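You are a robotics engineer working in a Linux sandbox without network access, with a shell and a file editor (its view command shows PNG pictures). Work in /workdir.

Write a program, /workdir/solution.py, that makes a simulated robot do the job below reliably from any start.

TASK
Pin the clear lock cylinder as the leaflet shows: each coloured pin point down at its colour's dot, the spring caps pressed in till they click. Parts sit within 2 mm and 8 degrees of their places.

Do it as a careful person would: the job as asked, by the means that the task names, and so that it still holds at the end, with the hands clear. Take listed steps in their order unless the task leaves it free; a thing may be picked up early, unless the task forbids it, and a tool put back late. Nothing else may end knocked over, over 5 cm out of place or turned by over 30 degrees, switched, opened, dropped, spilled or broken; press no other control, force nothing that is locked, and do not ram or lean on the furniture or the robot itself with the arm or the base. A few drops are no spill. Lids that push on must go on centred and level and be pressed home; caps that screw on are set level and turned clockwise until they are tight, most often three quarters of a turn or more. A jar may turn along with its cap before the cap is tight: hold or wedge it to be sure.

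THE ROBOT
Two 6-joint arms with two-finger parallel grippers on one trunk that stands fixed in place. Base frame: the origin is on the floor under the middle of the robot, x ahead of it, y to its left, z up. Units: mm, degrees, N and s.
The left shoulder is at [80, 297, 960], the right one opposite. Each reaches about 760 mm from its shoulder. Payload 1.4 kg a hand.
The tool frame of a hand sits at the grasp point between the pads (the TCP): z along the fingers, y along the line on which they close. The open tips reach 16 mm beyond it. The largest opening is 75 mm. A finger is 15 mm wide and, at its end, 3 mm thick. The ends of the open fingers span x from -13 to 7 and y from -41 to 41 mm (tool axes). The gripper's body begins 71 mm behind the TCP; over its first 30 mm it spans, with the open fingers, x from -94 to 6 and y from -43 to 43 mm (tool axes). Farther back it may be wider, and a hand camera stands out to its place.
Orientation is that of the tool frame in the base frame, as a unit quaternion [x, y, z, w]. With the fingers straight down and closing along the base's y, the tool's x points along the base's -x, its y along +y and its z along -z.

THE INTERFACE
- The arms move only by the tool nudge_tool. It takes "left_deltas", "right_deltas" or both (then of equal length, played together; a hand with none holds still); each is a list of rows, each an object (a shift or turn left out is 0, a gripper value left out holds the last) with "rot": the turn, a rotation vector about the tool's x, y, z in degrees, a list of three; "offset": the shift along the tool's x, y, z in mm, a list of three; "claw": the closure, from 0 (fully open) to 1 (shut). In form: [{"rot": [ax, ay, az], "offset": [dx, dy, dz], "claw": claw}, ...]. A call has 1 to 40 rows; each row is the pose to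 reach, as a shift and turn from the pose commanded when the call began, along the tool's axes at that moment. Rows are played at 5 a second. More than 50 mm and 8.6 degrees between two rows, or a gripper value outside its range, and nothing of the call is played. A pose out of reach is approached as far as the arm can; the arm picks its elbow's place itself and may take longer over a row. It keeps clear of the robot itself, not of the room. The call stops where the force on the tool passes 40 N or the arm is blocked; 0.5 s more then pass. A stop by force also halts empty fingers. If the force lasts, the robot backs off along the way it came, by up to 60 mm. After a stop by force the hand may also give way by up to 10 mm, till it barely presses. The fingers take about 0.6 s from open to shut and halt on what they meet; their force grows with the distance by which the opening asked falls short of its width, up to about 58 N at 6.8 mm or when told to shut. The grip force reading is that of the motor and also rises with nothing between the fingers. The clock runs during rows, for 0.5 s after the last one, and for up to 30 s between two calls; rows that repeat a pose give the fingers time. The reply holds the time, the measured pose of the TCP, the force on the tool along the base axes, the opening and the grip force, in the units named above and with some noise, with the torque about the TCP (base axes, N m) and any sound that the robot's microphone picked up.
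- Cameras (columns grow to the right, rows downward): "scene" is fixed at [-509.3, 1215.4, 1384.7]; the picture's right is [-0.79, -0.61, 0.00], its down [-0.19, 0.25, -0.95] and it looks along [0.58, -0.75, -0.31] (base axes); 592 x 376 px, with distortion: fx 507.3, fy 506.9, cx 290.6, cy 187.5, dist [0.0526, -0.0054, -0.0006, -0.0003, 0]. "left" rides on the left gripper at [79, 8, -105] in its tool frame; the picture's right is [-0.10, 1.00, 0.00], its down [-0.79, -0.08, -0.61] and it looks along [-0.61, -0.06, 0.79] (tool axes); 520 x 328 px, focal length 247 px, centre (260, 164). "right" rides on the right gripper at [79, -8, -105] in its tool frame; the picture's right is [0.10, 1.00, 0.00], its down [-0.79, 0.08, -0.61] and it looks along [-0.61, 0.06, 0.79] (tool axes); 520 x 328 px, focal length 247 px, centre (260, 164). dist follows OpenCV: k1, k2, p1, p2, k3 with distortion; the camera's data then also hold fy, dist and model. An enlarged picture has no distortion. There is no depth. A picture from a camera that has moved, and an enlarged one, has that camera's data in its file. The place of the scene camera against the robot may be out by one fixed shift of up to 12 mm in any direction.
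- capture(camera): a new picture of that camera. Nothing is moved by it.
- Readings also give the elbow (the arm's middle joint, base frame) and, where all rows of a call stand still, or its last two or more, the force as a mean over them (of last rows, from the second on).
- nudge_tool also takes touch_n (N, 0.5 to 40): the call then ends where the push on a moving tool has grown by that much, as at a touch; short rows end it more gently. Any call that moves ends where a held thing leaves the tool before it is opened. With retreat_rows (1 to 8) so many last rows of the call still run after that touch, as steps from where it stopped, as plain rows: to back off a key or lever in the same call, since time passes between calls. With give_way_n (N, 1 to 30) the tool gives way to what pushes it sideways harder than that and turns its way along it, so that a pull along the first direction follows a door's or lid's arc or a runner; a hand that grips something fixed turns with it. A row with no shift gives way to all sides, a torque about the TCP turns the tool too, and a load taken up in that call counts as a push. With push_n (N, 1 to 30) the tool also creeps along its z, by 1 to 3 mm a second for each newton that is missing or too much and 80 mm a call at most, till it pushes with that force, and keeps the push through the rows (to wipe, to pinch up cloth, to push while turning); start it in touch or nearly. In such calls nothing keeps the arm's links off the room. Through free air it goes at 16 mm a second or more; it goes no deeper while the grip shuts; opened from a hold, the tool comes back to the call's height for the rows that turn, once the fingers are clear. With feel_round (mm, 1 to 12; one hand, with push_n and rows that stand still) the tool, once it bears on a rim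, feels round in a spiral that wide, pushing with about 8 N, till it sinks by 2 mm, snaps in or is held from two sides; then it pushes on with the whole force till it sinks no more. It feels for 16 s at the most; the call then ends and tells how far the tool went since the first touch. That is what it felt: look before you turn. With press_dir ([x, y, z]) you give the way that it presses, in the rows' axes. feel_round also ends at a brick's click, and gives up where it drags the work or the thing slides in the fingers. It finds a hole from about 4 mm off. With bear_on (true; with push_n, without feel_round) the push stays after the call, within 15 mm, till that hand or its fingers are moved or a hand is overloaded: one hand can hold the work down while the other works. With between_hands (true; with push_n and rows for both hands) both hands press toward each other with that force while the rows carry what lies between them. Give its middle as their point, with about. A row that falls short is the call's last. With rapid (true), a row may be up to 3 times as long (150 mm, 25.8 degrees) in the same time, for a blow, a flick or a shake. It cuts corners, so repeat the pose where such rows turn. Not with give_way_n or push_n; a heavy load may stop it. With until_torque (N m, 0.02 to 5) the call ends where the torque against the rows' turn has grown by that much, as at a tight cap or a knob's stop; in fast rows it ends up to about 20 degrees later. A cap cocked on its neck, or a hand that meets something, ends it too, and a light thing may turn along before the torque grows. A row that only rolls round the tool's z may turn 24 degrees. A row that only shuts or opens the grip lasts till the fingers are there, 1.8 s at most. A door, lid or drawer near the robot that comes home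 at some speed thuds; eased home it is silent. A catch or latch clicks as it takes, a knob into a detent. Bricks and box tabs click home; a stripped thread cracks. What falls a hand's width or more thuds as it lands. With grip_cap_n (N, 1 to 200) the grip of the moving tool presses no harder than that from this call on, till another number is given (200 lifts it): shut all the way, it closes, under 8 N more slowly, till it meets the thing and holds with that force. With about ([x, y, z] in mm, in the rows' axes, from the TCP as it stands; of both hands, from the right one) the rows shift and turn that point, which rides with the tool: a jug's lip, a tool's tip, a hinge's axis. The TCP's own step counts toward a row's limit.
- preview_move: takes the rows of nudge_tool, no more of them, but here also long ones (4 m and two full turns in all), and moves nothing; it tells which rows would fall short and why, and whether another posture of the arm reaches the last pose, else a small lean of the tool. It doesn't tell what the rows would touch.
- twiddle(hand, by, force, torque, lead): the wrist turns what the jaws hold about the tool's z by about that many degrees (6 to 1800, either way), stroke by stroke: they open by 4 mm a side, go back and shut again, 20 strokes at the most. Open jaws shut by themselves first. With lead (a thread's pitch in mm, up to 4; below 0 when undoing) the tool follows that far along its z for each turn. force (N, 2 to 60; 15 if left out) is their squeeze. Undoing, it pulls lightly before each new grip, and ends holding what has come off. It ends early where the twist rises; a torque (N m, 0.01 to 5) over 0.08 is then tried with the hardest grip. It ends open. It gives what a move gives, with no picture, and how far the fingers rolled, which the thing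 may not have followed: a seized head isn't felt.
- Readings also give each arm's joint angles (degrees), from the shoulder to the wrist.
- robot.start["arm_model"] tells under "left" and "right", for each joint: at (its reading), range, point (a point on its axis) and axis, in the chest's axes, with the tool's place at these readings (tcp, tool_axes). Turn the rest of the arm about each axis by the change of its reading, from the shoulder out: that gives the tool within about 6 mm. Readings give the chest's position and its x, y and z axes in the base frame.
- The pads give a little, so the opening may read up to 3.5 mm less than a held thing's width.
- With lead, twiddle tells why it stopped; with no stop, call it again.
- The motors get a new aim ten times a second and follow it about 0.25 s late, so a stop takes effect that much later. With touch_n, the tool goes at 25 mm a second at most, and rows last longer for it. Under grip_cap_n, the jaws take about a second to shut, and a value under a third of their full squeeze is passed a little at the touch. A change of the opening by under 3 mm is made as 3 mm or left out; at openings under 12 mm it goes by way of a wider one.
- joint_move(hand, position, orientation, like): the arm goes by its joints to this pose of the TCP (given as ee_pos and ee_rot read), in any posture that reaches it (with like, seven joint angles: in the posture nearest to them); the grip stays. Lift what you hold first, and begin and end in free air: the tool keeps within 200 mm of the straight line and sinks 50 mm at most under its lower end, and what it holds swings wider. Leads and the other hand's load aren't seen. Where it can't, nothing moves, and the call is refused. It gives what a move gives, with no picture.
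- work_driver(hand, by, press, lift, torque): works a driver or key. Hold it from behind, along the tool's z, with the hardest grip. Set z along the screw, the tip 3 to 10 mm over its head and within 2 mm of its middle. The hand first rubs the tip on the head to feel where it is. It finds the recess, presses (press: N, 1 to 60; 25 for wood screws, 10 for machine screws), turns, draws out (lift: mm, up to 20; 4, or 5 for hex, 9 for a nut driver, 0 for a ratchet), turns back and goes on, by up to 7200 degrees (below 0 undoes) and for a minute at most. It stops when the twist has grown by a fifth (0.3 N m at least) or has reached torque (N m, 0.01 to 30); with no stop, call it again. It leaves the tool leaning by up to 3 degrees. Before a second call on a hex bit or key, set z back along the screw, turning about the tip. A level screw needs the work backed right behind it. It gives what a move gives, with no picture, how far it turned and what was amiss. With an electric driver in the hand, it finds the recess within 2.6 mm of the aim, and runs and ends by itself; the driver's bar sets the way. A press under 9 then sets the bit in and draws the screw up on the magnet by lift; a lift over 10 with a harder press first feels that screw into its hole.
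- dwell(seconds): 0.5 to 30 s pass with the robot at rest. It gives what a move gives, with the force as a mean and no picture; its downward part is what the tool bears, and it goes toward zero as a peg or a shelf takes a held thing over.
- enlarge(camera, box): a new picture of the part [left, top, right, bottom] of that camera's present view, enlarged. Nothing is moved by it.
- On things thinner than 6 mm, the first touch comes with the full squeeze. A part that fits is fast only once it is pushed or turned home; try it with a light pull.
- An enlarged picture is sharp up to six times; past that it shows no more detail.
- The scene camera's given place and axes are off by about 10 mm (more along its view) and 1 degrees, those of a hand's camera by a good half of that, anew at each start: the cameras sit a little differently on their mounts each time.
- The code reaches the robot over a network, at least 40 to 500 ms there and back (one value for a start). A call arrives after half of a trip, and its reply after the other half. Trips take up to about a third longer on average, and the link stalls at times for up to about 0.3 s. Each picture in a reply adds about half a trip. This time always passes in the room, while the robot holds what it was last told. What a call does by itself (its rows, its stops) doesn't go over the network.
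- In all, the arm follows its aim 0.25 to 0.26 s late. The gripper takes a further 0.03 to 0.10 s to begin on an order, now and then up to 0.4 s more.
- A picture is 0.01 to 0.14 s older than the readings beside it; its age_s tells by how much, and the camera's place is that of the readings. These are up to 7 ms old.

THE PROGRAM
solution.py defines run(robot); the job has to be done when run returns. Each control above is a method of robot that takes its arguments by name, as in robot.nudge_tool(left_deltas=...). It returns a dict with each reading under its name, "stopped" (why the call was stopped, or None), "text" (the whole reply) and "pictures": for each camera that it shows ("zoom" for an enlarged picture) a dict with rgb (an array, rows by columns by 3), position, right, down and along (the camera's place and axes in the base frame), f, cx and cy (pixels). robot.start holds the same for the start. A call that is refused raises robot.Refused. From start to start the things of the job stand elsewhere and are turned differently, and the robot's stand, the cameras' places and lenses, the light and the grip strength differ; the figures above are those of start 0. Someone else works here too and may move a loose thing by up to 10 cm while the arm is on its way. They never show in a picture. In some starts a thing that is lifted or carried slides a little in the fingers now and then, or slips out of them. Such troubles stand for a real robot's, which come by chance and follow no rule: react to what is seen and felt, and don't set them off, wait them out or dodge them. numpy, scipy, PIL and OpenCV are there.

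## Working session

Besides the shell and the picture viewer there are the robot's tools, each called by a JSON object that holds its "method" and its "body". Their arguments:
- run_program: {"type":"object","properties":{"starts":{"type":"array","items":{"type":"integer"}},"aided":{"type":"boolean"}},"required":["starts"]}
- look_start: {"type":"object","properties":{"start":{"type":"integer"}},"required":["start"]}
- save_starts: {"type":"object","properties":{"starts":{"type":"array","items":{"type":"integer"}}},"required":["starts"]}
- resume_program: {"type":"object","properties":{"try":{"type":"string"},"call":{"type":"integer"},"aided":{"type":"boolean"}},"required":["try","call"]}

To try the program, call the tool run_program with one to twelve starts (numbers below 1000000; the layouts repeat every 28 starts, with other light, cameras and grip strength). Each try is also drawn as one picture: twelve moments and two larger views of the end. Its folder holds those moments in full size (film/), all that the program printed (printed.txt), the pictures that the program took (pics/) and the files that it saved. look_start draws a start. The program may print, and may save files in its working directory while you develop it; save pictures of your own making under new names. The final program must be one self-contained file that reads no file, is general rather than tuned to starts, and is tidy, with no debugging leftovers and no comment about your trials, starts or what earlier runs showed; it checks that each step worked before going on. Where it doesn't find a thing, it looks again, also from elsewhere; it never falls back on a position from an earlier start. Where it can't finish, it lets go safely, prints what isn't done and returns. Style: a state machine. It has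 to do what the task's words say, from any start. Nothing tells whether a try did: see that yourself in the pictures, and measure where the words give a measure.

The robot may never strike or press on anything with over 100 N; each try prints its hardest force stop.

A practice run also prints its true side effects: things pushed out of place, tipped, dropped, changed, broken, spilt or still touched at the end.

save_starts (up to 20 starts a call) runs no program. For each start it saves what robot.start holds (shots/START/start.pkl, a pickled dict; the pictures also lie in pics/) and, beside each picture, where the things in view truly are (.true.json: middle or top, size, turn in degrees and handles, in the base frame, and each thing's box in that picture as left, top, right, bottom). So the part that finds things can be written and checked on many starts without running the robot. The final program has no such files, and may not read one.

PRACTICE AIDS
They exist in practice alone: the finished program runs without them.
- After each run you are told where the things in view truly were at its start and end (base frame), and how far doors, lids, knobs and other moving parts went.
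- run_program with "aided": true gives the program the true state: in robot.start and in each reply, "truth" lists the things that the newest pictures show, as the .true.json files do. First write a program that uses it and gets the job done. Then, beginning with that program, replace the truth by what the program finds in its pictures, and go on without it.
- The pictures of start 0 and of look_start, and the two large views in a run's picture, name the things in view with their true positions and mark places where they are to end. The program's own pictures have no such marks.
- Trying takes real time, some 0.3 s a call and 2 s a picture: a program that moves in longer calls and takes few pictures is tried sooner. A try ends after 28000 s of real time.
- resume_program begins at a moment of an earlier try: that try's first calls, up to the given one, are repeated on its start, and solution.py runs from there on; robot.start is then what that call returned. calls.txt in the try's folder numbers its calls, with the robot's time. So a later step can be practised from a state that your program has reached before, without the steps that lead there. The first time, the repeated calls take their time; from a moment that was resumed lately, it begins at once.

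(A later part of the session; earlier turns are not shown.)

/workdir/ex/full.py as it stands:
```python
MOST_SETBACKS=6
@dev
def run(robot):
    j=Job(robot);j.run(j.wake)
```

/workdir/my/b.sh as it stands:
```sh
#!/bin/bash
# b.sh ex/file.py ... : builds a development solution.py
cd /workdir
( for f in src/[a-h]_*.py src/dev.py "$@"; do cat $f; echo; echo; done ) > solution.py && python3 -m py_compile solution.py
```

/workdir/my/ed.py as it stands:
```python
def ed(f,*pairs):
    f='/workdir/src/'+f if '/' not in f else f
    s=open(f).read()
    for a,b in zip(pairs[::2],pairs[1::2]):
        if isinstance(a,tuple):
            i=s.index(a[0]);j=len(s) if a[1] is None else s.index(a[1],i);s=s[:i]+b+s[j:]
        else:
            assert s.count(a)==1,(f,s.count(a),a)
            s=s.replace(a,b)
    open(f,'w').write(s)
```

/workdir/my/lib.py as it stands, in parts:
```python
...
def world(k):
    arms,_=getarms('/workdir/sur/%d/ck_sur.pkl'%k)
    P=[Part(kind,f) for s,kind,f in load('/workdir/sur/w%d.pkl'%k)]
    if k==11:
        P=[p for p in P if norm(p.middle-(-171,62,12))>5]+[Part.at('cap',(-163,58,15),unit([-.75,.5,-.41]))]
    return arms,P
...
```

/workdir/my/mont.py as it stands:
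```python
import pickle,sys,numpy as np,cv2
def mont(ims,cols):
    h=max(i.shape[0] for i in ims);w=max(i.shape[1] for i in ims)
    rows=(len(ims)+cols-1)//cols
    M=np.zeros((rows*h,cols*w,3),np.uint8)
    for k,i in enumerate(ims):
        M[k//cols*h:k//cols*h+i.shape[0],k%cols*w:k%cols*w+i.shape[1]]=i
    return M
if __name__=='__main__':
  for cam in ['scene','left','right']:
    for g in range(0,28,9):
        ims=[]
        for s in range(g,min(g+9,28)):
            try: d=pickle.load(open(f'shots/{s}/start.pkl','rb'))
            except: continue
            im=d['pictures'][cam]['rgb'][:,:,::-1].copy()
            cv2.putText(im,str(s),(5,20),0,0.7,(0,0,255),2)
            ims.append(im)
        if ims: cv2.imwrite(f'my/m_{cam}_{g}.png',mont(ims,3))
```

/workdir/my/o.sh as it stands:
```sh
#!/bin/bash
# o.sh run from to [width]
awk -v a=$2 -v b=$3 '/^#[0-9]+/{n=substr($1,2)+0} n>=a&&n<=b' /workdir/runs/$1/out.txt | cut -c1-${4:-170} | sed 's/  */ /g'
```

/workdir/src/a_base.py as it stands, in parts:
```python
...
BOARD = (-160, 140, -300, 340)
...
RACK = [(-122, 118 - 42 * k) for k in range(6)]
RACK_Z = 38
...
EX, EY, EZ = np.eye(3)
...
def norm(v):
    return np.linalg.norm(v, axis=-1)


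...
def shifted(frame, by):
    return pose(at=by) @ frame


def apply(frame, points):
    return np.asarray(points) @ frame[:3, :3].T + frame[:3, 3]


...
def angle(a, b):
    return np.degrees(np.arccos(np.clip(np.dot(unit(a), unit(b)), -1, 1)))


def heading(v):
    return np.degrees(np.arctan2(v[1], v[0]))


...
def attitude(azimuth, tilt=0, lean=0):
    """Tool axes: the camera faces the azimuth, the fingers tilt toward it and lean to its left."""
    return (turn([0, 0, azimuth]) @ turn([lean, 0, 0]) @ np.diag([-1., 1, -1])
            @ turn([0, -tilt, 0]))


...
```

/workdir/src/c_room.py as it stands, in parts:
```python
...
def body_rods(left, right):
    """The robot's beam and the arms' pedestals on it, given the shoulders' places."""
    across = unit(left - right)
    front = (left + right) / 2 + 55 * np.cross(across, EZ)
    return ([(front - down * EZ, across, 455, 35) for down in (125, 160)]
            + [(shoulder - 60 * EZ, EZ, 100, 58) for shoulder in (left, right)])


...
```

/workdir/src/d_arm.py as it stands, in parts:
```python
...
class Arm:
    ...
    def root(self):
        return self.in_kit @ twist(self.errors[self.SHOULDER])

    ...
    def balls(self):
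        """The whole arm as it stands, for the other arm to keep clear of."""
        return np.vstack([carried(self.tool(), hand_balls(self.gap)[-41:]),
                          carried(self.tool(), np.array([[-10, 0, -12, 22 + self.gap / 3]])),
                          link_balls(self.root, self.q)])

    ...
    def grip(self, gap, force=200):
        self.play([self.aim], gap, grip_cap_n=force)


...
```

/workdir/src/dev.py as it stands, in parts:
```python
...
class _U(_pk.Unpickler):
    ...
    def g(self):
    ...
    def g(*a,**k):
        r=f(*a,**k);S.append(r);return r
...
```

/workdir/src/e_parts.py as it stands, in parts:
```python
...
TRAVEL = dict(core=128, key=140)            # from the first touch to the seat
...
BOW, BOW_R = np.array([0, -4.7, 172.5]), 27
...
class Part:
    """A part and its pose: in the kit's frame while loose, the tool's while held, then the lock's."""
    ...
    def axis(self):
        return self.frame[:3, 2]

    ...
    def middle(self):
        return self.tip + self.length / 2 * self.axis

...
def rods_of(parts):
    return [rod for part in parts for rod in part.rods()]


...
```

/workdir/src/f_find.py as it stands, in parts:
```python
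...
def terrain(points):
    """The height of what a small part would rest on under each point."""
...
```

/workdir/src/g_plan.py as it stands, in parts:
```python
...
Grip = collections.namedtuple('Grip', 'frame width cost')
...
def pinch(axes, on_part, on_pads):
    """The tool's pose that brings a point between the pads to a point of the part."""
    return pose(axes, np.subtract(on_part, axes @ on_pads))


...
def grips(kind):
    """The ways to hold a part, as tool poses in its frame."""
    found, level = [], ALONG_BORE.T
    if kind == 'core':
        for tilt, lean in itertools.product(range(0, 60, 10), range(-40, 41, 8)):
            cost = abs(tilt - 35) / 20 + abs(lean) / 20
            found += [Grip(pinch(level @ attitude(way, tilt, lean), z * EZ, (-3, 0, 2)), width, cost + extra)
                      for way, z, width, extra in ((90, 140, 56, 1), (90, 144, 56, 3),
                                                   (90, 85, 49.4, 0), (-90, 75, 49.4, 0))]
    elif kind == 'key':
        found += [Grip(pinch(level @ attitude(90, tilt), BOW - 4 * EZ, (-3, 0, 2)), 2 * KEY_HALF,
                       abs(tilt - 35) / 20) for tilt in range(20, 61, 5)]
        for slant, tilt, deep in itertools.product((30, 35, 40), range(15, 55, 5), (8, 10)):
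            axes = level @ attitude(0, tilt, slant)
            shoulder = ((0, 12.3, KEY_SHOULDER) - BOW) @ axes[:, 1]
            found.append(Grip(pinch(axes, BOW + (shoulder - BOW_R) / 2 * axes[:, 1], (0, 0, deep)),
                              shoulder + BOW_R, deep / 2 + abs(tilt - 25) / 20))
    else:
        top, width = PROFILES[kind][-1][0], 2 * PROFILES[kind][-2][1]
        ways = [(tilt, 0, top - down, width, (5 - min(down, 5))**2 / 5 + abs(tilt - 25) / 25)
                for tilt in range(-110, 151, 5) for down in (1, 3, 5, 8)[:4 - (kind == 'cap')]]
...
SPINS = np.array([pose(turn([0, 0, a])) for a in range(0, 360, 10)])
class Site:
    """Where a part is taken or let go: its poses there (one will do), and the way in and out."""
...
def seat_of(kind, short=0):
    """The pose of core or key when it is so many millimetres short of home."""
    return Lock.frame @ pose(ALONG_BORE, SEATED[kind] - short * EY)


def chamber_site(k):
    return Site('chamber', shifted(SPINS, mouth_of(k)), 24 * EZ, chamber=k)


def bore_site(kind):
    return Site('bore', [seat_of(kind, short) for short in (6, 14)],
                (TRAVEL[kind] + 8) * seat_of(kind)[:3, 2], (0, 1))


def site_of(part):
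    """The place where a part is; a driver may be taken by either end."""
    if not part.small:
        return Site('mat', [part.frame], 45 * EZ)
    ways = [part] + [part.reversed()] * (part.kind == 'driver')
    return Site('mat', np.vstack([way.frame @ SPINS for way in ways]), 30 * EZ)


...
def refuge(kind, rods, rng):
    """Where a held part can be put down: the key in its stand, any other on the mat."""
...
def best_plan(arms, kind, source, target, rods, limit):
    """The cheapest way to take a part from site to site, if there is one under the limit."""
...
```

```bash
cd /workdir && export OMP_NUM_THREADS=1 OPENBLAS_NUM_THREADS=1 && my/b.sh ex/full.py && cp -r src my/src_033 && cat > my/t.py <<'EOF'
exec(open('/workdir/my/lib.py').read())
_g=grips
for k in [0,1,2,3,4,6,10,11,12,15,16,18,23,24,25]:
    arms,P=world(k)
    key=[p for p in P if p.kind=='key'][0]
    rods=rods_of([p for p in P if p is not key and p.kind!='core'])+body_rods(*[a.root[:3,3] for a in arms])+Part('core',seat_of('core')).rods()
    o=[]
    for sel in (lambda g:g.width<10,lambda g:g.width>10):
        grips=lambda kind:[g for g in _g(kind) if sel(g)]
        for a in arms:
            p=best_plan([a],'key',site_of(key),bore_site('key'),rods,200)
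            o.append('%s -'%a.name[0] if p is None else '%s %.1f (g%.1f p%.1f) z%s'%(a.name[0],p.cost,p.grip.cost,p.pick.cost,p.grip.frame[:3,2].round(2)))
    print(k,' | '.join(o),flush=True)
EOF
python3 my/t.py
```

```text
0 l - | r - | l - | r 8.3 (g5.0 p0.9) z[ 0.42 -0.78 -0.45]
1 l - | r - | l - | r 8.9 (g4.8 p0.9) z[ 0.64 -0.66 -0.38]
2 l - | r - | l - | r 8.6 (g5.0 p1.1) z[ 0.42 -0.78 -0.45]
3 l - | r - | l - | r 10.5 (g5.8 p1.6) z[ 0.64 -0.66 -0.38]
4 l - | r - | l - | r 9.4 (g5.0 p1.5) z[ 0.42 -0.78 -0.45]
6 l - | r 7.0 (g0.8 p3.8) z[ 0.   -0.94 -0.34] | l - | r 9.1 (g5.0 p1.4) z[ 0.42 -0.78 -0.45]
10 l - | r - | l - | r 8.4 (g5.0 p1.0) z[ 0.42 -0.78 -0.45]
11 l - | r - | l - | r 9.1 (g4.2 p1.3) z[ 0.5  -0.75 -0.43]
12 l - | r 4.9 (g0.8 p2.4) z[ 0.   -0.94 -0.34] | l - | r 8.5 (g5.0 p1.1) z[ 0.42 -0.78 -0.45]
15 l - | r - | l - | r 9.9 (g6.0 p1.2) z[ 0.71 -0.61 -0.35]
16 l - | r - | l - | r 8.8 (g5.0 p1.2) z[ 0.42 -0.78 -0.45]
18 l - | r 6.6 (g0.8 p3.5) z[ 0.   -0.94 -0.34] | l - | r 9.4 (g5.0 p1.6) z[ 0.42 -0.78 -0.45]
23 l - | r - | l - | r 9.3 (g5.8 p1.0) z[ 0.64 -0.66 -0.38]
24 l - | r - | l - | r 9.2 (g5.2 p1.3) z[ 0.5  -0.75 -0.43]
25 l - | r - | l - | r 8.4 (g5.2 p0.9) z[ 0.5  -0.75 -0.43]
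```

```bash
cd /workdir && grep -h "PLAN key\|PLAN core" runs/0{28,29,30,32}_*/out.txt | cut -c1-200 | sed 's/  */ /g'; grep -n "PLAN key" runs/032_start18/out.txt | head
```

```text
#105 PLAN core(-25.5,-315.8,33.6 [ 0.2 -11.9 178.3]) right bore None cost 6.65 1.65 3.02 w 56 66 z [ 0.12 -0.86 -0.5 ] [ 11. 44. 90. 61. -20. 100.]
#165 PLAN key(82.1,-181.4,44.7 [-0.1 -0. -0. ]) right bore None cost 4.89 0.75 2.37 w 6 16 z [ 0. -0.94 -0.34] [ 4. 56. 66. 58. 20. -87.]
#107 PLAN core(-105.0,-204.0,40.2 [-0.1 -0.2 0.1]) right bore None cost 11.11 1.65 6.92 w 56 66 z [-0.12 -0.86 -0.5 ] [ -18. 39. 101. 56. 22. -107.]
#146 PLAN key(82.2,-181.6,44.7 [-0. -0.1 0.1]) right bore None cost 8.51 5.0 1.13 w 63.65 73.65 z [ 0.42 -0.78 -0.45] [-15. 56. 70. 31. 30. -0.]
#107 PLAN core(-25.3,-315.9,33.8 [ 0.1 -11.6 178.4]) right bore None cost 6.65 1.65 3.02 w 56 66 z [ 0.12 -0.86 -0.5 ] [ 11. 44. 90. 61. -21. 100.]
#140 PLAN key(82.3,-181.6,44.4 [0. 0. 0.]) right bore None cost 4.9 0.75 2.39 w 6 16 z [ 0. -0.94 -0.34] [ 4. 56. 66. 58. 20. -88.]
#106 PLAN core(-105.0,-204.0,40.3 [-0.1 0. 0. ]) right bore None cost 11.02 1.65 6.82 w 56 66 z [-0.12 -0.86 -0.5 ] [ -18. 39. 101. 56. 23. -107.]
#138 PLAN key(82.4,-181.6,44.5 [-0.1 0. -0. ]) right bore None cost 8.62 5.0 1.12 w 63.65 73.65 z [ 0.42 -0.78 -0.45] [-15. 56. 70. 31. 30. -0.]
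#108 PLAN core(-127.0,-275.8,35.6 [ -0.1 0.2 -91.6]) right bore None cost 3.89 1.25 0.19 w 56 66 z [ 0. -0.87 -0.5 ] [ 18. 9. 150. -12. -8. 21.]
#152 PLAN key(82.2,-181.5,44.6 [-0.1 -0.1 -0.1]) right bore None cost 8.32 5.0 1.03 w 63.65 73.65 z [ 0.42 -0.78 -0.45] [ 1. 60. 64. 23. 28. 18.]
#107 PLAN core(13.8,-245.4,37.6 [ 0.2 -2.2 162.5]) right mat None cost 12.18 1.75 2.36 w 49.4 59.4 z [ 0. -1. -0.] [-10. 51. 78. 52. 2. 98.]
#126 PLAN core(0.6,-198.6,35.7 [ -0. 0. -21.2]) right bore None cost 7.02 1.25 2.86 w 56 66 z [ 0. -0.87 -0.5 ] [-15. 43. 94. 40. 31. -83.]
#173 PLAN key(82.3,-181.8,44.6 [ 0.2 -0.1 0.1]) right bore None cost 9.3 5.0 1.58 w 63.65 73.65 z [ 0.42 -0.78 -0.45] [-17. 59. 65. 37. 35. -3.]
#109 PLAN core(-69.7,-283.6,37.2 [-1.8 -0.9 80.9]) right mat None cost 14.62 1.75 2.05 w 49.4 59.4 z [ 0. -1. -0.] [ 8. 45. 89. 48. -0. 19.]
#126 PLAN core(-11.2,-193.3,35.7 [-0. -0. 0.5]) right bore None cost 6.14 1.25 2.89 w 56 66 z [ 0. -0.87 -0.5 ] [ 5. 49. 83. 49. 31. -83.]
#161 PLAN key(82.1,-181.1,44.6 [-0. -0.4 0.1]) right bore None cost 8.37 5.0 0.99 w 63.65 73.65 z [ 0.42 -0.78 -0.45] [ 1. 55. 74. 24. 27. 16.]
#107 PLAN core(-25.3,-315.9,33.8 [ 0.3 -11.7 178.4]) right bore None cost 6.64 1.65 3.01 w 56 66 z [ 0.12 -0.86 -0.5 ] [ 11. 44. 90. 61. -21. 100.]
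#141 PLAN key(82.3,-181.4,44.3 [-0.1 0.1 0. ]) right bore None cost 4.89 0.75 2.38 w 6 16 z [ 0. -0.94 -0.34] [ 4. 56. 66. 58. 20. -88.]
#106 PLAN core(-105.0,-204.1,40.2 [-0.1 0. -0.1]) right bore None cost 10.96 1.65 6.76 w 56 66 z [-0.12 -0.86 -0.5 ] [ -18. 39. 101. 56. 22. -107.]
#139 PLAN key(82.1,-181.1,44.8 [-0.2 -0.1 0. ]) right bore None cost 8.51 5.0 1.11 w 63.65 73.65 z [ 0.42 -0.78 -0.45] [-15. 56. 70. 31. 30. -0.]
#107 PLAN core(-134.2,-208.6,36.8 [ -2.3 -1.8 106.2]) right mat None cost 59.72 2.05 37.47 w 49.4 59.4 z [-0.27 -0.95 0.17] [ 8. 16. 141. 12. -13. -10.]
#133 PLAN core(-21.5,-198.3,38.0 [-1.4 -4.5 -4.3]) right bore None cost 8.86 1.65 4.24 w 56 66 z [-0.12 -0.86 -0.5 ] [ -17. 43. 94. 57. 28. -103.]
#163 PLAN key(81.9,-181.2,44.8 [-0.1 -0.3 -0. ]) right bore None cost 6.43 0.75 3.3 w 6 16 z [ 0. -0.94 -0.34] [ -9. 60. 59. 67. 21. -98.]
#107 PLAN core(-39.3,-236.3,37.5 [ 0.2 -2.3 162.6]) right bore None cost 13.08 2.15 3.07 w 56 66 z [ 0.13 -0.93 -0.34] [ -1. 52. 74. 66. -17. 102.]
#149 PLAN key(81.9,-181.2,44.9 [-0.2 -0.3 -0. ]) right bore None cost 9.27 5.0 1.49 w 63.65 73.65 z [ 0.42 -0.78 -0.45] [-21. 62. 59. 41. 34. -13.]
#106 PLAN core(-4.5,-239.9,37.8 [ -1.6 0.2 -19.1]) right bore None cost 7.4 1.25 3.21 w 56 66 z [ 0. -0.87 -0.5 ] [-20. 40. 96. 39. 28. -96.]
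#196 PLAN core(-39.4,-201.6,35.7 [ -0. 0. -99.9]) right bore None cost 4.3 1.25 0.09 w 56 66 z [ 0. -0.87 -0.5 ] [ 5. 14. 144. -13. -8. 9.]
#229 PLAN key(82.0,-181.4,45.3 [-0.1 -0.1 0. ]) right bore None cost 6.94 0.75 3.74 w 6 16 z [ 0. -0.94 -0.34] [ -7. 65. 49. 64. 19. -102.]
#235 PLAN key(83.0,-180.6,45.3 [-0.1 0.9 0.1]) right bore None cost 9.13 5.0 1.36 w 63.65 73.65 z [ 0.42 -0.78 -0.45] [-16. 54. 73. 29. 33. -7.]
87:#163 PLAN key(81.9,-181.2,44.8 [-0.1 -0.3 -0. ]) right bore None cost 6.43 0.75 3.3 w 6 16 z [ 0.   -0.94 -0.34] [ -9.  60.  59.  67.  21. -98.]
```

```bash
cd /workdir && export OMP_NUM_THREADS=1 OPENBLAS_NUM_THREADS=1 && cat > my/t.py <<'EOF'
exec(open('/workdir/my/ed.py').read())
ed('g_plan.py',
("    elif kind == 'key':\n        found += [Grip(pinch(level @ attitude(90, tilt), BOW","        for slant, tilt, deep"),"    elif kind == 'key':\n",
"""                      for way, z, width, extra in ((90, 140, 56, 1), (90, 144, 56, 3),
                                                   (90, 85, 49.4, 0), (-90, 75, 49.4, 0))]""",
"""                      for way, z, width, extra in ((90, 140, 56, 5), (90, 144, 56, 7), (90, 104, 49.4, 0),
                                                   (90, 85, 49.4, 0), (-90, 75, 49.4, 0))]""",
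"for short in (6, 14)],\n                (TRAVEL[kind] + 8) * seat_of(kind)[:3, 2], (0, 1))",
"for short in (6, 14, 50, 68)],\n                (TRAVEL[kind] + 8) * seat_of(kind)[:3, 2], (0, 1, 2, 4))",
)
EOF
python3 my/t.py; cat > my/t.py <<'EOF'
exec(open('/workdir/my/lib.py').read())
for k in range(28):
    arms,P=world(k);o=[]
    for p in P:
        if not p.small: continue
        t=terrain(apply(p.frame,p.balls()[:,:3]))
        edge=min(abs(p.middle[0]-BOARD[0]),abs(p.middle[0]-BOARD[1]),abs(p.middle[1]-BOARD[2]),abs(p.middle[1]-BOARD[3]))
        if .2<abs(p.axis[2])<.98 or (abs(p.axis[2])<.98 and np.ptp(t)) or edge<12 or p.middle[0]<-175: o.append('%s(%d,%d,%d h%d t%d)'%(p.kind,*p.middle,heading(p.axis),angle(p.axis,EZ)))
    print(k,'rack',sum(p.kind=='cap' and p.axis[2]>.98 for p in P),' '.join(o))
EOF
python3 my/t.py
```

```text
0 rack 5 yellow(-156,273,22 h-147 t0) driver(51,348,10 h-104 t0)
1 rack 3 orange(-100,336,25 h155 t0) driver(21,350,5 h84 t89) cap(-164,-107,15 h152 t115) cap(-156,28,18 h-83 t83) cap(-204,107,6 h-114 t84)
2 rack 3 cap(-154,-87,18 h77 t84) cap(-153,-28,16 h-168 t87)
3 rack 3 green(-148,190,23 h-26 t0) red(-120,351,5 h94 t89) cap(-158,24,17 h-3 t76) cap(-151,-12,19 h-142 t92)
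4 rack 2 yellow(-153,270,22 h149 t0) red(-120,347,9 h137 t0) cap(-151,76,17 h-143 t83) cap(-151,-47,17 h-72 t83)
5 rack 2 green(-157,167,23 h28 t0) yellow(-168,202,11 h155 t0) driver(-20,350,5 h91 t89) driver(133,284,21 h8 t0) cap(-151,31,17 h57 t82) cap(-166,-19,14 h9 t56)
6 rack 2 yellow(-168,280,11 h56 t0) driver(14,207,19 h90 t109) driver(24,332,21 h-121 t0) cap(-156,59,17 h-89 t84) cap(-150,-13,18 h-130 t85) cap(-195,104,6 h-91 t84)
7 rack 3 cap(-180,-41,7 h81 t85)
8 rack 5 green(-151,135,23 h-18 t0) cap(-192,34,6 h135 t83) driver(131,193,21 h-11 t0)
9 rack 4 yellow(-159,260,22 h-123 t0) driver(33,345,10 h79 t0) orange(-27,351,14 h28 t0) cap(-157,93,17 h-28 t76) cap(-169,122,13 h1 t57)
10 rack 2 green(-149,200,23 h-29 t0) cap(-153,0,17 h171 t90) cap(-166,-42,13 h44 t57)
11 rack 4 yellow(-171,241,6 h-178 t89) green(-179,170,5 h1 t89) driver(12,329,21 h-38 t0) orange(-95,349,14 h-3 t0) cap(-169,28,14 h-13 t58) cap(-163,58,15 h146 t114)
12 rack 3 green(-157,167,23 h-99 t0) cap(-154,32,17 h74 t83) driver(131,201,21 h-141 t0)
13 rack 2 cap(-198,-73,7 h109 t84) cap(-196,-16,7 h79 t84) cap(-201,24,7 h-124 t83) cap(-187,181,7 h-159 t84) driver(109,337,21 h134 t0)
14 rack 5 driver(-25,346,10 h-77 t0) orange(-74,339,25 h133 t0) driver(104,330,21 h-89 t0)
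15 rack 3 yellow(-166,243,11 h133 t0) driver(129,276,21 h40 t0) orange(-45,351,14 h-50 t0) cap(-164,122,14 h-15 t53) cap(-164,-110,15 h-4 t54) cap(-183,47,7 h-110 t84)
16 rack 1 yellow(-158,258,22 h-148 t0) cap(-152,-13,17 h-81 t83) cap(-189,33,6 h-99 t83) cap(-148,-103,18 h103 t84)
17 rack 5 yellow(-152,202,22 h-122 t0) red(-111,351,9 h110 t0) cap(-179,34,6 h-65 t84)
18 rack 4 cap(-150,-65,17 h-134 t83)
19 rack 3 yellow(-171,219,5 h179 t89) cap(-190,-23,7 h92 t84) cap(-167,-109,14 h41 t58)
20 rack 3 yellow(-156,235,22 h159 t0) cap(-183,-68,7 h106 t84) green(-158,172,23 h-176 t0) cap(-152,7,18 h-92 t83) cap(-168,103,7 h-89 t84)
21 rack 4 cap(-203,56,6 h122 t84) driver(53,333,21 h-84 t0) cap(-163,-72,15 h-157 t118)
22 rack 2 green(-155,174,23 h-40 t0) cap(-171,-108,12 h-130 t105) cap(-167,46,13 h-147 t111)
23 rack 3 yellow(-168,217,11 h168 t0) driver(119,349,10 h-9 t0) cap(-163,16,13 h-167 t113)
24 rack 2 red(-89,350,9 h54 t0) cap(-186,-48,7 h-68 t84) cap(-185,21,6 h-118 t83) cap(-171,96,13 h17 t59)
25 rack 5 driver(131,317,21 h157 t0)
26 rack 2 yellow(-152,266,22 h-150 t0) red(-96,333,20 h153 t0) cap(-189,59,7 h-113 t83) green(-152,151,23 h-107 t0)
27 rack 5 yellow(-159,271,22 h122 t0) purple(-53,219,22 h83 t67) cap(-148,112,18 h-80 t83) driver(93,339,21 h-83 t0)
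```

```bash
cd /workdir && diff my/src_033/g_plan.py src/g_plan.py; cat runs/033_start10/out.txt | cut -c1-170 | sed 's/  */ /g' | grep -v "loc \|glide\|trim\|lean\|grip " | head -50
```

```text
22c22
<                       for way, z, width, extra in ((90, 140, 56, 1), (90, 144, 56, 3),
---
>                       for way, z, width, extra in ((90, 140, 56, 5), (90, 144, 56, 7), (90, 104, 49.4, 0),
25,26d24
<         found += [Grip(pinch(level @ attitude(90, tilt), BOW - 4 * EZ, (-3, 0, 2)), 2 * KEY_HALF,
<                        abs(tilt - 35) / 20) for tilt in range(20, 61, 5)]
90,91c88,89
<     return Site('bore', [seat_of(kind, short) for short in (6, 14)],
<                 (TRAVEL[kind] + 8) * seat_of(kind)[:3, 2], (0, 1))
---
>     return Site('bore', [seat_of(kind, short) for short in (6, 14, 50, 68)],
>                 (TRAVEL[kind] + 8) * seat_of(kind)[:3, 2], (0, 1, 2, 4))
#282 RESUMED 032_start10 choose
#285 t 529.4
#288 t 533.6
#291 t 542.7
#294 t 556.8
#297 t 576.0
#300 t 600.1
calls 301 real 48 cpu 2
```

```bash
cd /workdir && for d in runs/030_start* runs/032_start*; do echo $d; awk '/== check_seat/{c=1;next} /==/{c=0} c&&/fit/' $d/out.txt | sed 's/  */ /g' | cut -d' ' -f1,3,6-11 | sed 's/ d .*//; s/ d$//' | tr '\n' ';' | cut -c1-420; echo; done; my/o.sh 032_start6 106 150 150
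```

```text
runs/030_start12

runs/030_start13

runs/030_start2

runs/030_start8

runs/032_start10
#161 0.8 core(-4.9,31.2,58.4 [0. 0.2 0. ]);#196 0.64 core(-4.7,24.0,58.4 [ 0.1 -0. 0.1]);#196 0.76 key(-5.0,-25.5,58.7 [-0.1 -0.6 0.1]);#203 0.54 core(-4.7,31.4,58.3 [0. 0.1 0.1]);#203 0.7 key(-4.8,-0.8,58.3 [ 0. -0.4 0. ]);

runs/032_start12
#141 0.82 core(-4.7,31.2,58.4 [ 0.1 -0.5 0.1]);#172 0.58 core(-4.8,31.5,58.3 [ 0. -0.1 0. ]);#172 0.71 key(-5.1,-0.7,57.9 [ 0. -0.2 -0. ]);

runs/032_start13
#139 0.81 core(-4.7,31.3,58.5 [ 0.1 -0.2 0.1]);#172 0.65 core(-4.6,26.9,58.4 [0.1 0.1 0.1]);#172 0.76 key(-4.9,-20.8,58.7 [-0.1 -0.5 0.1]);#179 0.56 core(-4.8,31.1,58.5 [ 0. -0.1 0.1]);#179 0.73 key(-4.8,-1.0,58.4 [ 0. -0.6 0.1]);

runs/032_start18
#163 0.79 core(-4.6,30.8,58.3 [0. 0.6 0.2]);

runs/032_start4
#142 0.84 core(-4.4,11.6,58.1 [0. 0.3 0.2]);#149 0.81 core(-4.8,31.2,58.5 [0. 0.4 0.2]);#185 0.57 core(-4.9,31.4,58.5 [0. 0.1 0.2]);#185 0.71 key(-4.9,-1.1,58.7 [-0. -0.6 0.2]);

runs/032_start6
#229 0.8 core(-4.7,31.8,58.5 [0. 0.2 0.1]);#268 0.5 core(-4.8,31.8,58.5 [ 0. -0.3 0.1]);#268 0.67 key(-4.7,-0.4,58.5 [ 0. -0.5 0.1]);

#106 loc right OK 0.93 [-1.3 1.8 0.2] lock [-0. 0.1 -0. ]
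#106 dots (('green', 'purple', 'orange', 'red', 'yellow', 'blue'), np.float64(0.5127255382837552))
#106 ('green', 'purple', 'orange', 'red', 'yellow', 'blue')
#106 == choose t=209
#106 PLAN core(-4.5,-239.9,37.8 [ -1.6 0.2 -19.1]) right bore None cost 7.4 1.25 3.21 w 56 66 z [ 0. -0.87 -0.5 ] [-20. 40. 96. 39. 28. -96.]
#106 == approach t=209
#110 loc right OK 0.68 [-0.4 0.9 0.5] lock [-0.1 0.2 -0.1]
#110 fit 0.92 (0.92 1) core(-4.3,-238.5,37.3 [ -1.7 0.4 -19. ]) d [ 0.2 1.4 -0.5] [-0.1 0.1 -0.1]
#110 == grasp t=215
#111 glide pad [ -27.2 -300.3 27.2] miss [ 1.8 0.5 1.9 -0.1 -0.2 0.1] F [-0.3, 0.7, 1.3] gap 66.0
#112 trim pad [ -25.2 -300.4 29.4] miss [-0.2 0.5 -0.3 -0.2 0.1 -0.3] F [-1.8, 0.3, 0.2] gap 66.0
#113 grip pad [ -24.3 -301.1 30.2] F [0.3, 0.8, 0.3] gap 55.7
#114 glide tip [ 18.9 -170.4 76.7] [ -1.8 0.4 -19.3] F [0.1, 0.0, -4.6] gap 55.4
#114 == carry t=226
#116 loc right OK 0.76 [-0.6 -1. -0.7] lock [0.1 0.2 0.1]
#118 fit 0.82 (0.77 37) core(-57.6,0.0,40.0 [ 107.6 -107.7 -33.9]) d [3.6 0. 3.9] [-4.4 0.3 0.5]
#120 loc right OK 0.78 [ 0.5 -0. -0.4] lock [0.1 0.2 0.1]
#122 fit 0.82 (0.82 1) core(-56.9,-0.2,40.4 [ 107.3 -106.9 -34.4]) d [ 0.7 -0.2 0.4] [-0.8 -0.2 -0.3]
#122 == slide_in t=234
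#126 trim tip [ -5. -27.7 58.6] [0.3 0.1 0.5] F [-2.8, 0.9, -3.1] gap 55.4
#127 glide tip [ -2.7 -25.8 56.5] [-0.3 0.2 -0.3] F [2.7, -1.1, -3.1] gap 55.4
#128 lean tip [ -4.5 -22.9 57.2] [-0.4 -0.2 -0.1] F [0.9, -3.1, -3.3] gap 55.4
#129 lean tip [ -4.3 -22.9 58.6] [-0.3 -0.3 0. ] F [0.5, -1.7, -3.0] gap 55.4
#130 lean tip [ -3. -22.8 59.6] [-0.2 -0.5 -0.1] F [4.2, -2.9, -3.0] gap 55.4
#131 lean tip [ -6.5 -23. 56.8] [-0.7 -0. 0.2] F [-0.3, -2.6, -4.0] gap 55.4
#132 glide tip [ -5.7 -34.2 56.5] [-0.3 -0. 0.5] F [-2.8, 0.2, -3.4] gap 55.4
#133 loc right OK 0.77 [ 0. -0.4 -0.3] lock [0.1 0.2 0.1]
#135 fit 0.85 (0.85 1) core(-55.6,-0.3,43.1 [ 105.8 -105.8 -37.1]) d [ 1.3 -0.1 2.6] [-2.4 0. 0.8]
#139 trim tip [ -5.2 -28.5 58. ] [-0.6 -0.4 -0.1] F [-2.7, -0.5, -2.3] gap 55.4
#140 glide tip [ -6.9 -23.4 56.4] [-0.4 0.2 0.2] F [-1.7, -0.6, -1.8] gap 55.4
#141 lean tip [ -3.5 -22.4 58.8] [-0. 0.3 -0.1] F [-2.8, -1.8, -1.4] gap 55.4
#142 lean tip [ -3.9 -22.4 58.5] [ 0. 0.5 -0.2] F [-1.5, -0.9, -2.4] gap 55.4
#143 lean tip [ -3.8 -22.2 58.9] [ 0.2 0.5 -0.2] F [-1.7, -1.8, -2.5] gap 55.4
#144 lean tip [ -4. -22.2 58.8] [ 0.2 0.5 -0.2] F [-2.4, -2.2, -1.8] gap 55.4
#145 glide tip [ -4.9 -33.7 56.7] [-0.1 -0.1 0.2] F [-2.9, 0.6, -2.8] gap 55.4
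#146 loc right OK 0.9 [ 0.1 -0.3 -0.2] lock [0.1 0.2 0.1]
#148 fit 0.87 (0.87 1) core(-53.9,-0.7,45.6 [ 104.6 -103. -38.1]) d [ 1.6 -0.4 2.5] [-2.6 -0.4 -1.2]
```

```bash
cd /workdir && export OMP_NUM_THREADS=1 OPENBLAS_NUM_THREADS=1 && cat > my/t.py <<'EOF'
exec(open('/workdir/my/ed.py').read())
ed('g_plan.py',
("def bore_site(kind):","def site_of"),
'''def bore_site(kind):
    """Core and key are carried in only so far; the fingers push them the rest of the way."""
    shorts = dict(core=(50, 68), key=(6, 14))[kind]
    return Site('bore', [seat_of(kind, short) for short in shorts],
                (TRAVEL[kind] + 14 - shorts[0]) * seat_of(kind)[:3, 2], (0, 1))


''')
EOF
python3 my/t.py; cat > my/t.py <<'EOF'
exec(open('/workdir/my/lib.py').read())
rng=np.random.default_rng(0)
for k in map(int,sys.argv[1:]):
    arms,P=world(k)
    for p in P:
        if p.kind=='cap' and .2<abs(p.axis[2])<.98:
            t0=time.time()
            rods=rods_of([q for q in P if q is not p])+body_rods(*[a.root[:3,3] for a in arms]);src=site_of(p);o=[]
            for x,y in RACK:
                if any(norm(q.middle[:2]-(x,y))<10 for q in P): o.append('x');continue
                pl=best_plan(arms,'cap',src,Site('chamber',shifted(SPINS,(x,y,RACK_Z)),24*EZ),rods,100)
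                o.append('-' if not pl else '%.0f'%pl.cost)
            pl=best_plan(arms,'cap',src,chamber_site(2),rods,100);o.append('ch '+('-' if not pl else '%.0f'%pl.cost))
            pl=best_plan(arms,'cap',src,refuge('cap',rods,rng),rods,100);o.append('mat '+('-' if not pl else '%.0f'%pl.cost))
            print(k,'(%d,%d,%d h%d t%d)'%(*p.middle,heading(p.axis),angle(p.axis,EZ)),*o,'%.0fs'%(time.time()-t0),flush=True)
EOF
(python3 my/t.py 1 3 5 9 10 11 > my/o1.txt &  python3 my/t.py 15 19 21 22 23 24 > my/o2.txt; wait); cat my/o1.txt my/o2.txt
```

```text
1 (-164,-107,15 h152 t115) x 19 17 x x 25 ch 15 mat 12 5s
3 (-158,24,17 h-3 t76) - x - - x x ch 22 mat 10 4s
5 (-166,-19,14 h9 t56) 6 x 6 6 x 6 ch 5 mat 7 4s
9 (-157,93,17 h-28 t76) 27 27 x x x x ch 25 mat 11 6s
9 (-169,122,13 h1 t57) 5 4 x x x x ch 4 mat 5 2s
10 (-166,-42,13 h44 t57) 5 x x 5 5 5 ch 3 mat 5 2s
11 (-169,28,14 h-13 t58) x x 5 5 x x ch 5 mat 6 2s
11 (-163,58,15 h146 t114) x x 19 19 x x ch 13 mat 12 5s
15 (-164,122,14 h-15 t53) 5 x 5 x x 5 ch 4 mat 7 4s
15 (-164,-110,15 h-4 t54) 6 x 5 x x 6 ch 3 mat 8 4s
19 (-167,-109,14 h41 t58) x x 5 x 5 5 ch 3 mat 5 2s
21 (-163,-72,15 h-157 t118) x 61 x x x 59 ch 11 mat 10 5s
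22 (-171,-108,12 h-130 t105) 16 x 17 x 18 16 ch 15 mat 9 3s
22 (-167,46,13 h-147 t111) 19 x 16 x 17 23 ch 9 mat 9 5s
23 (-163,16,13 h-167 t113) 21 x 17 x x 18 ch 19 mat 11 3s
24 (-171,96,13 h17 t59) x 6 x 6 6 6 ch 5 mat 7 3s
```

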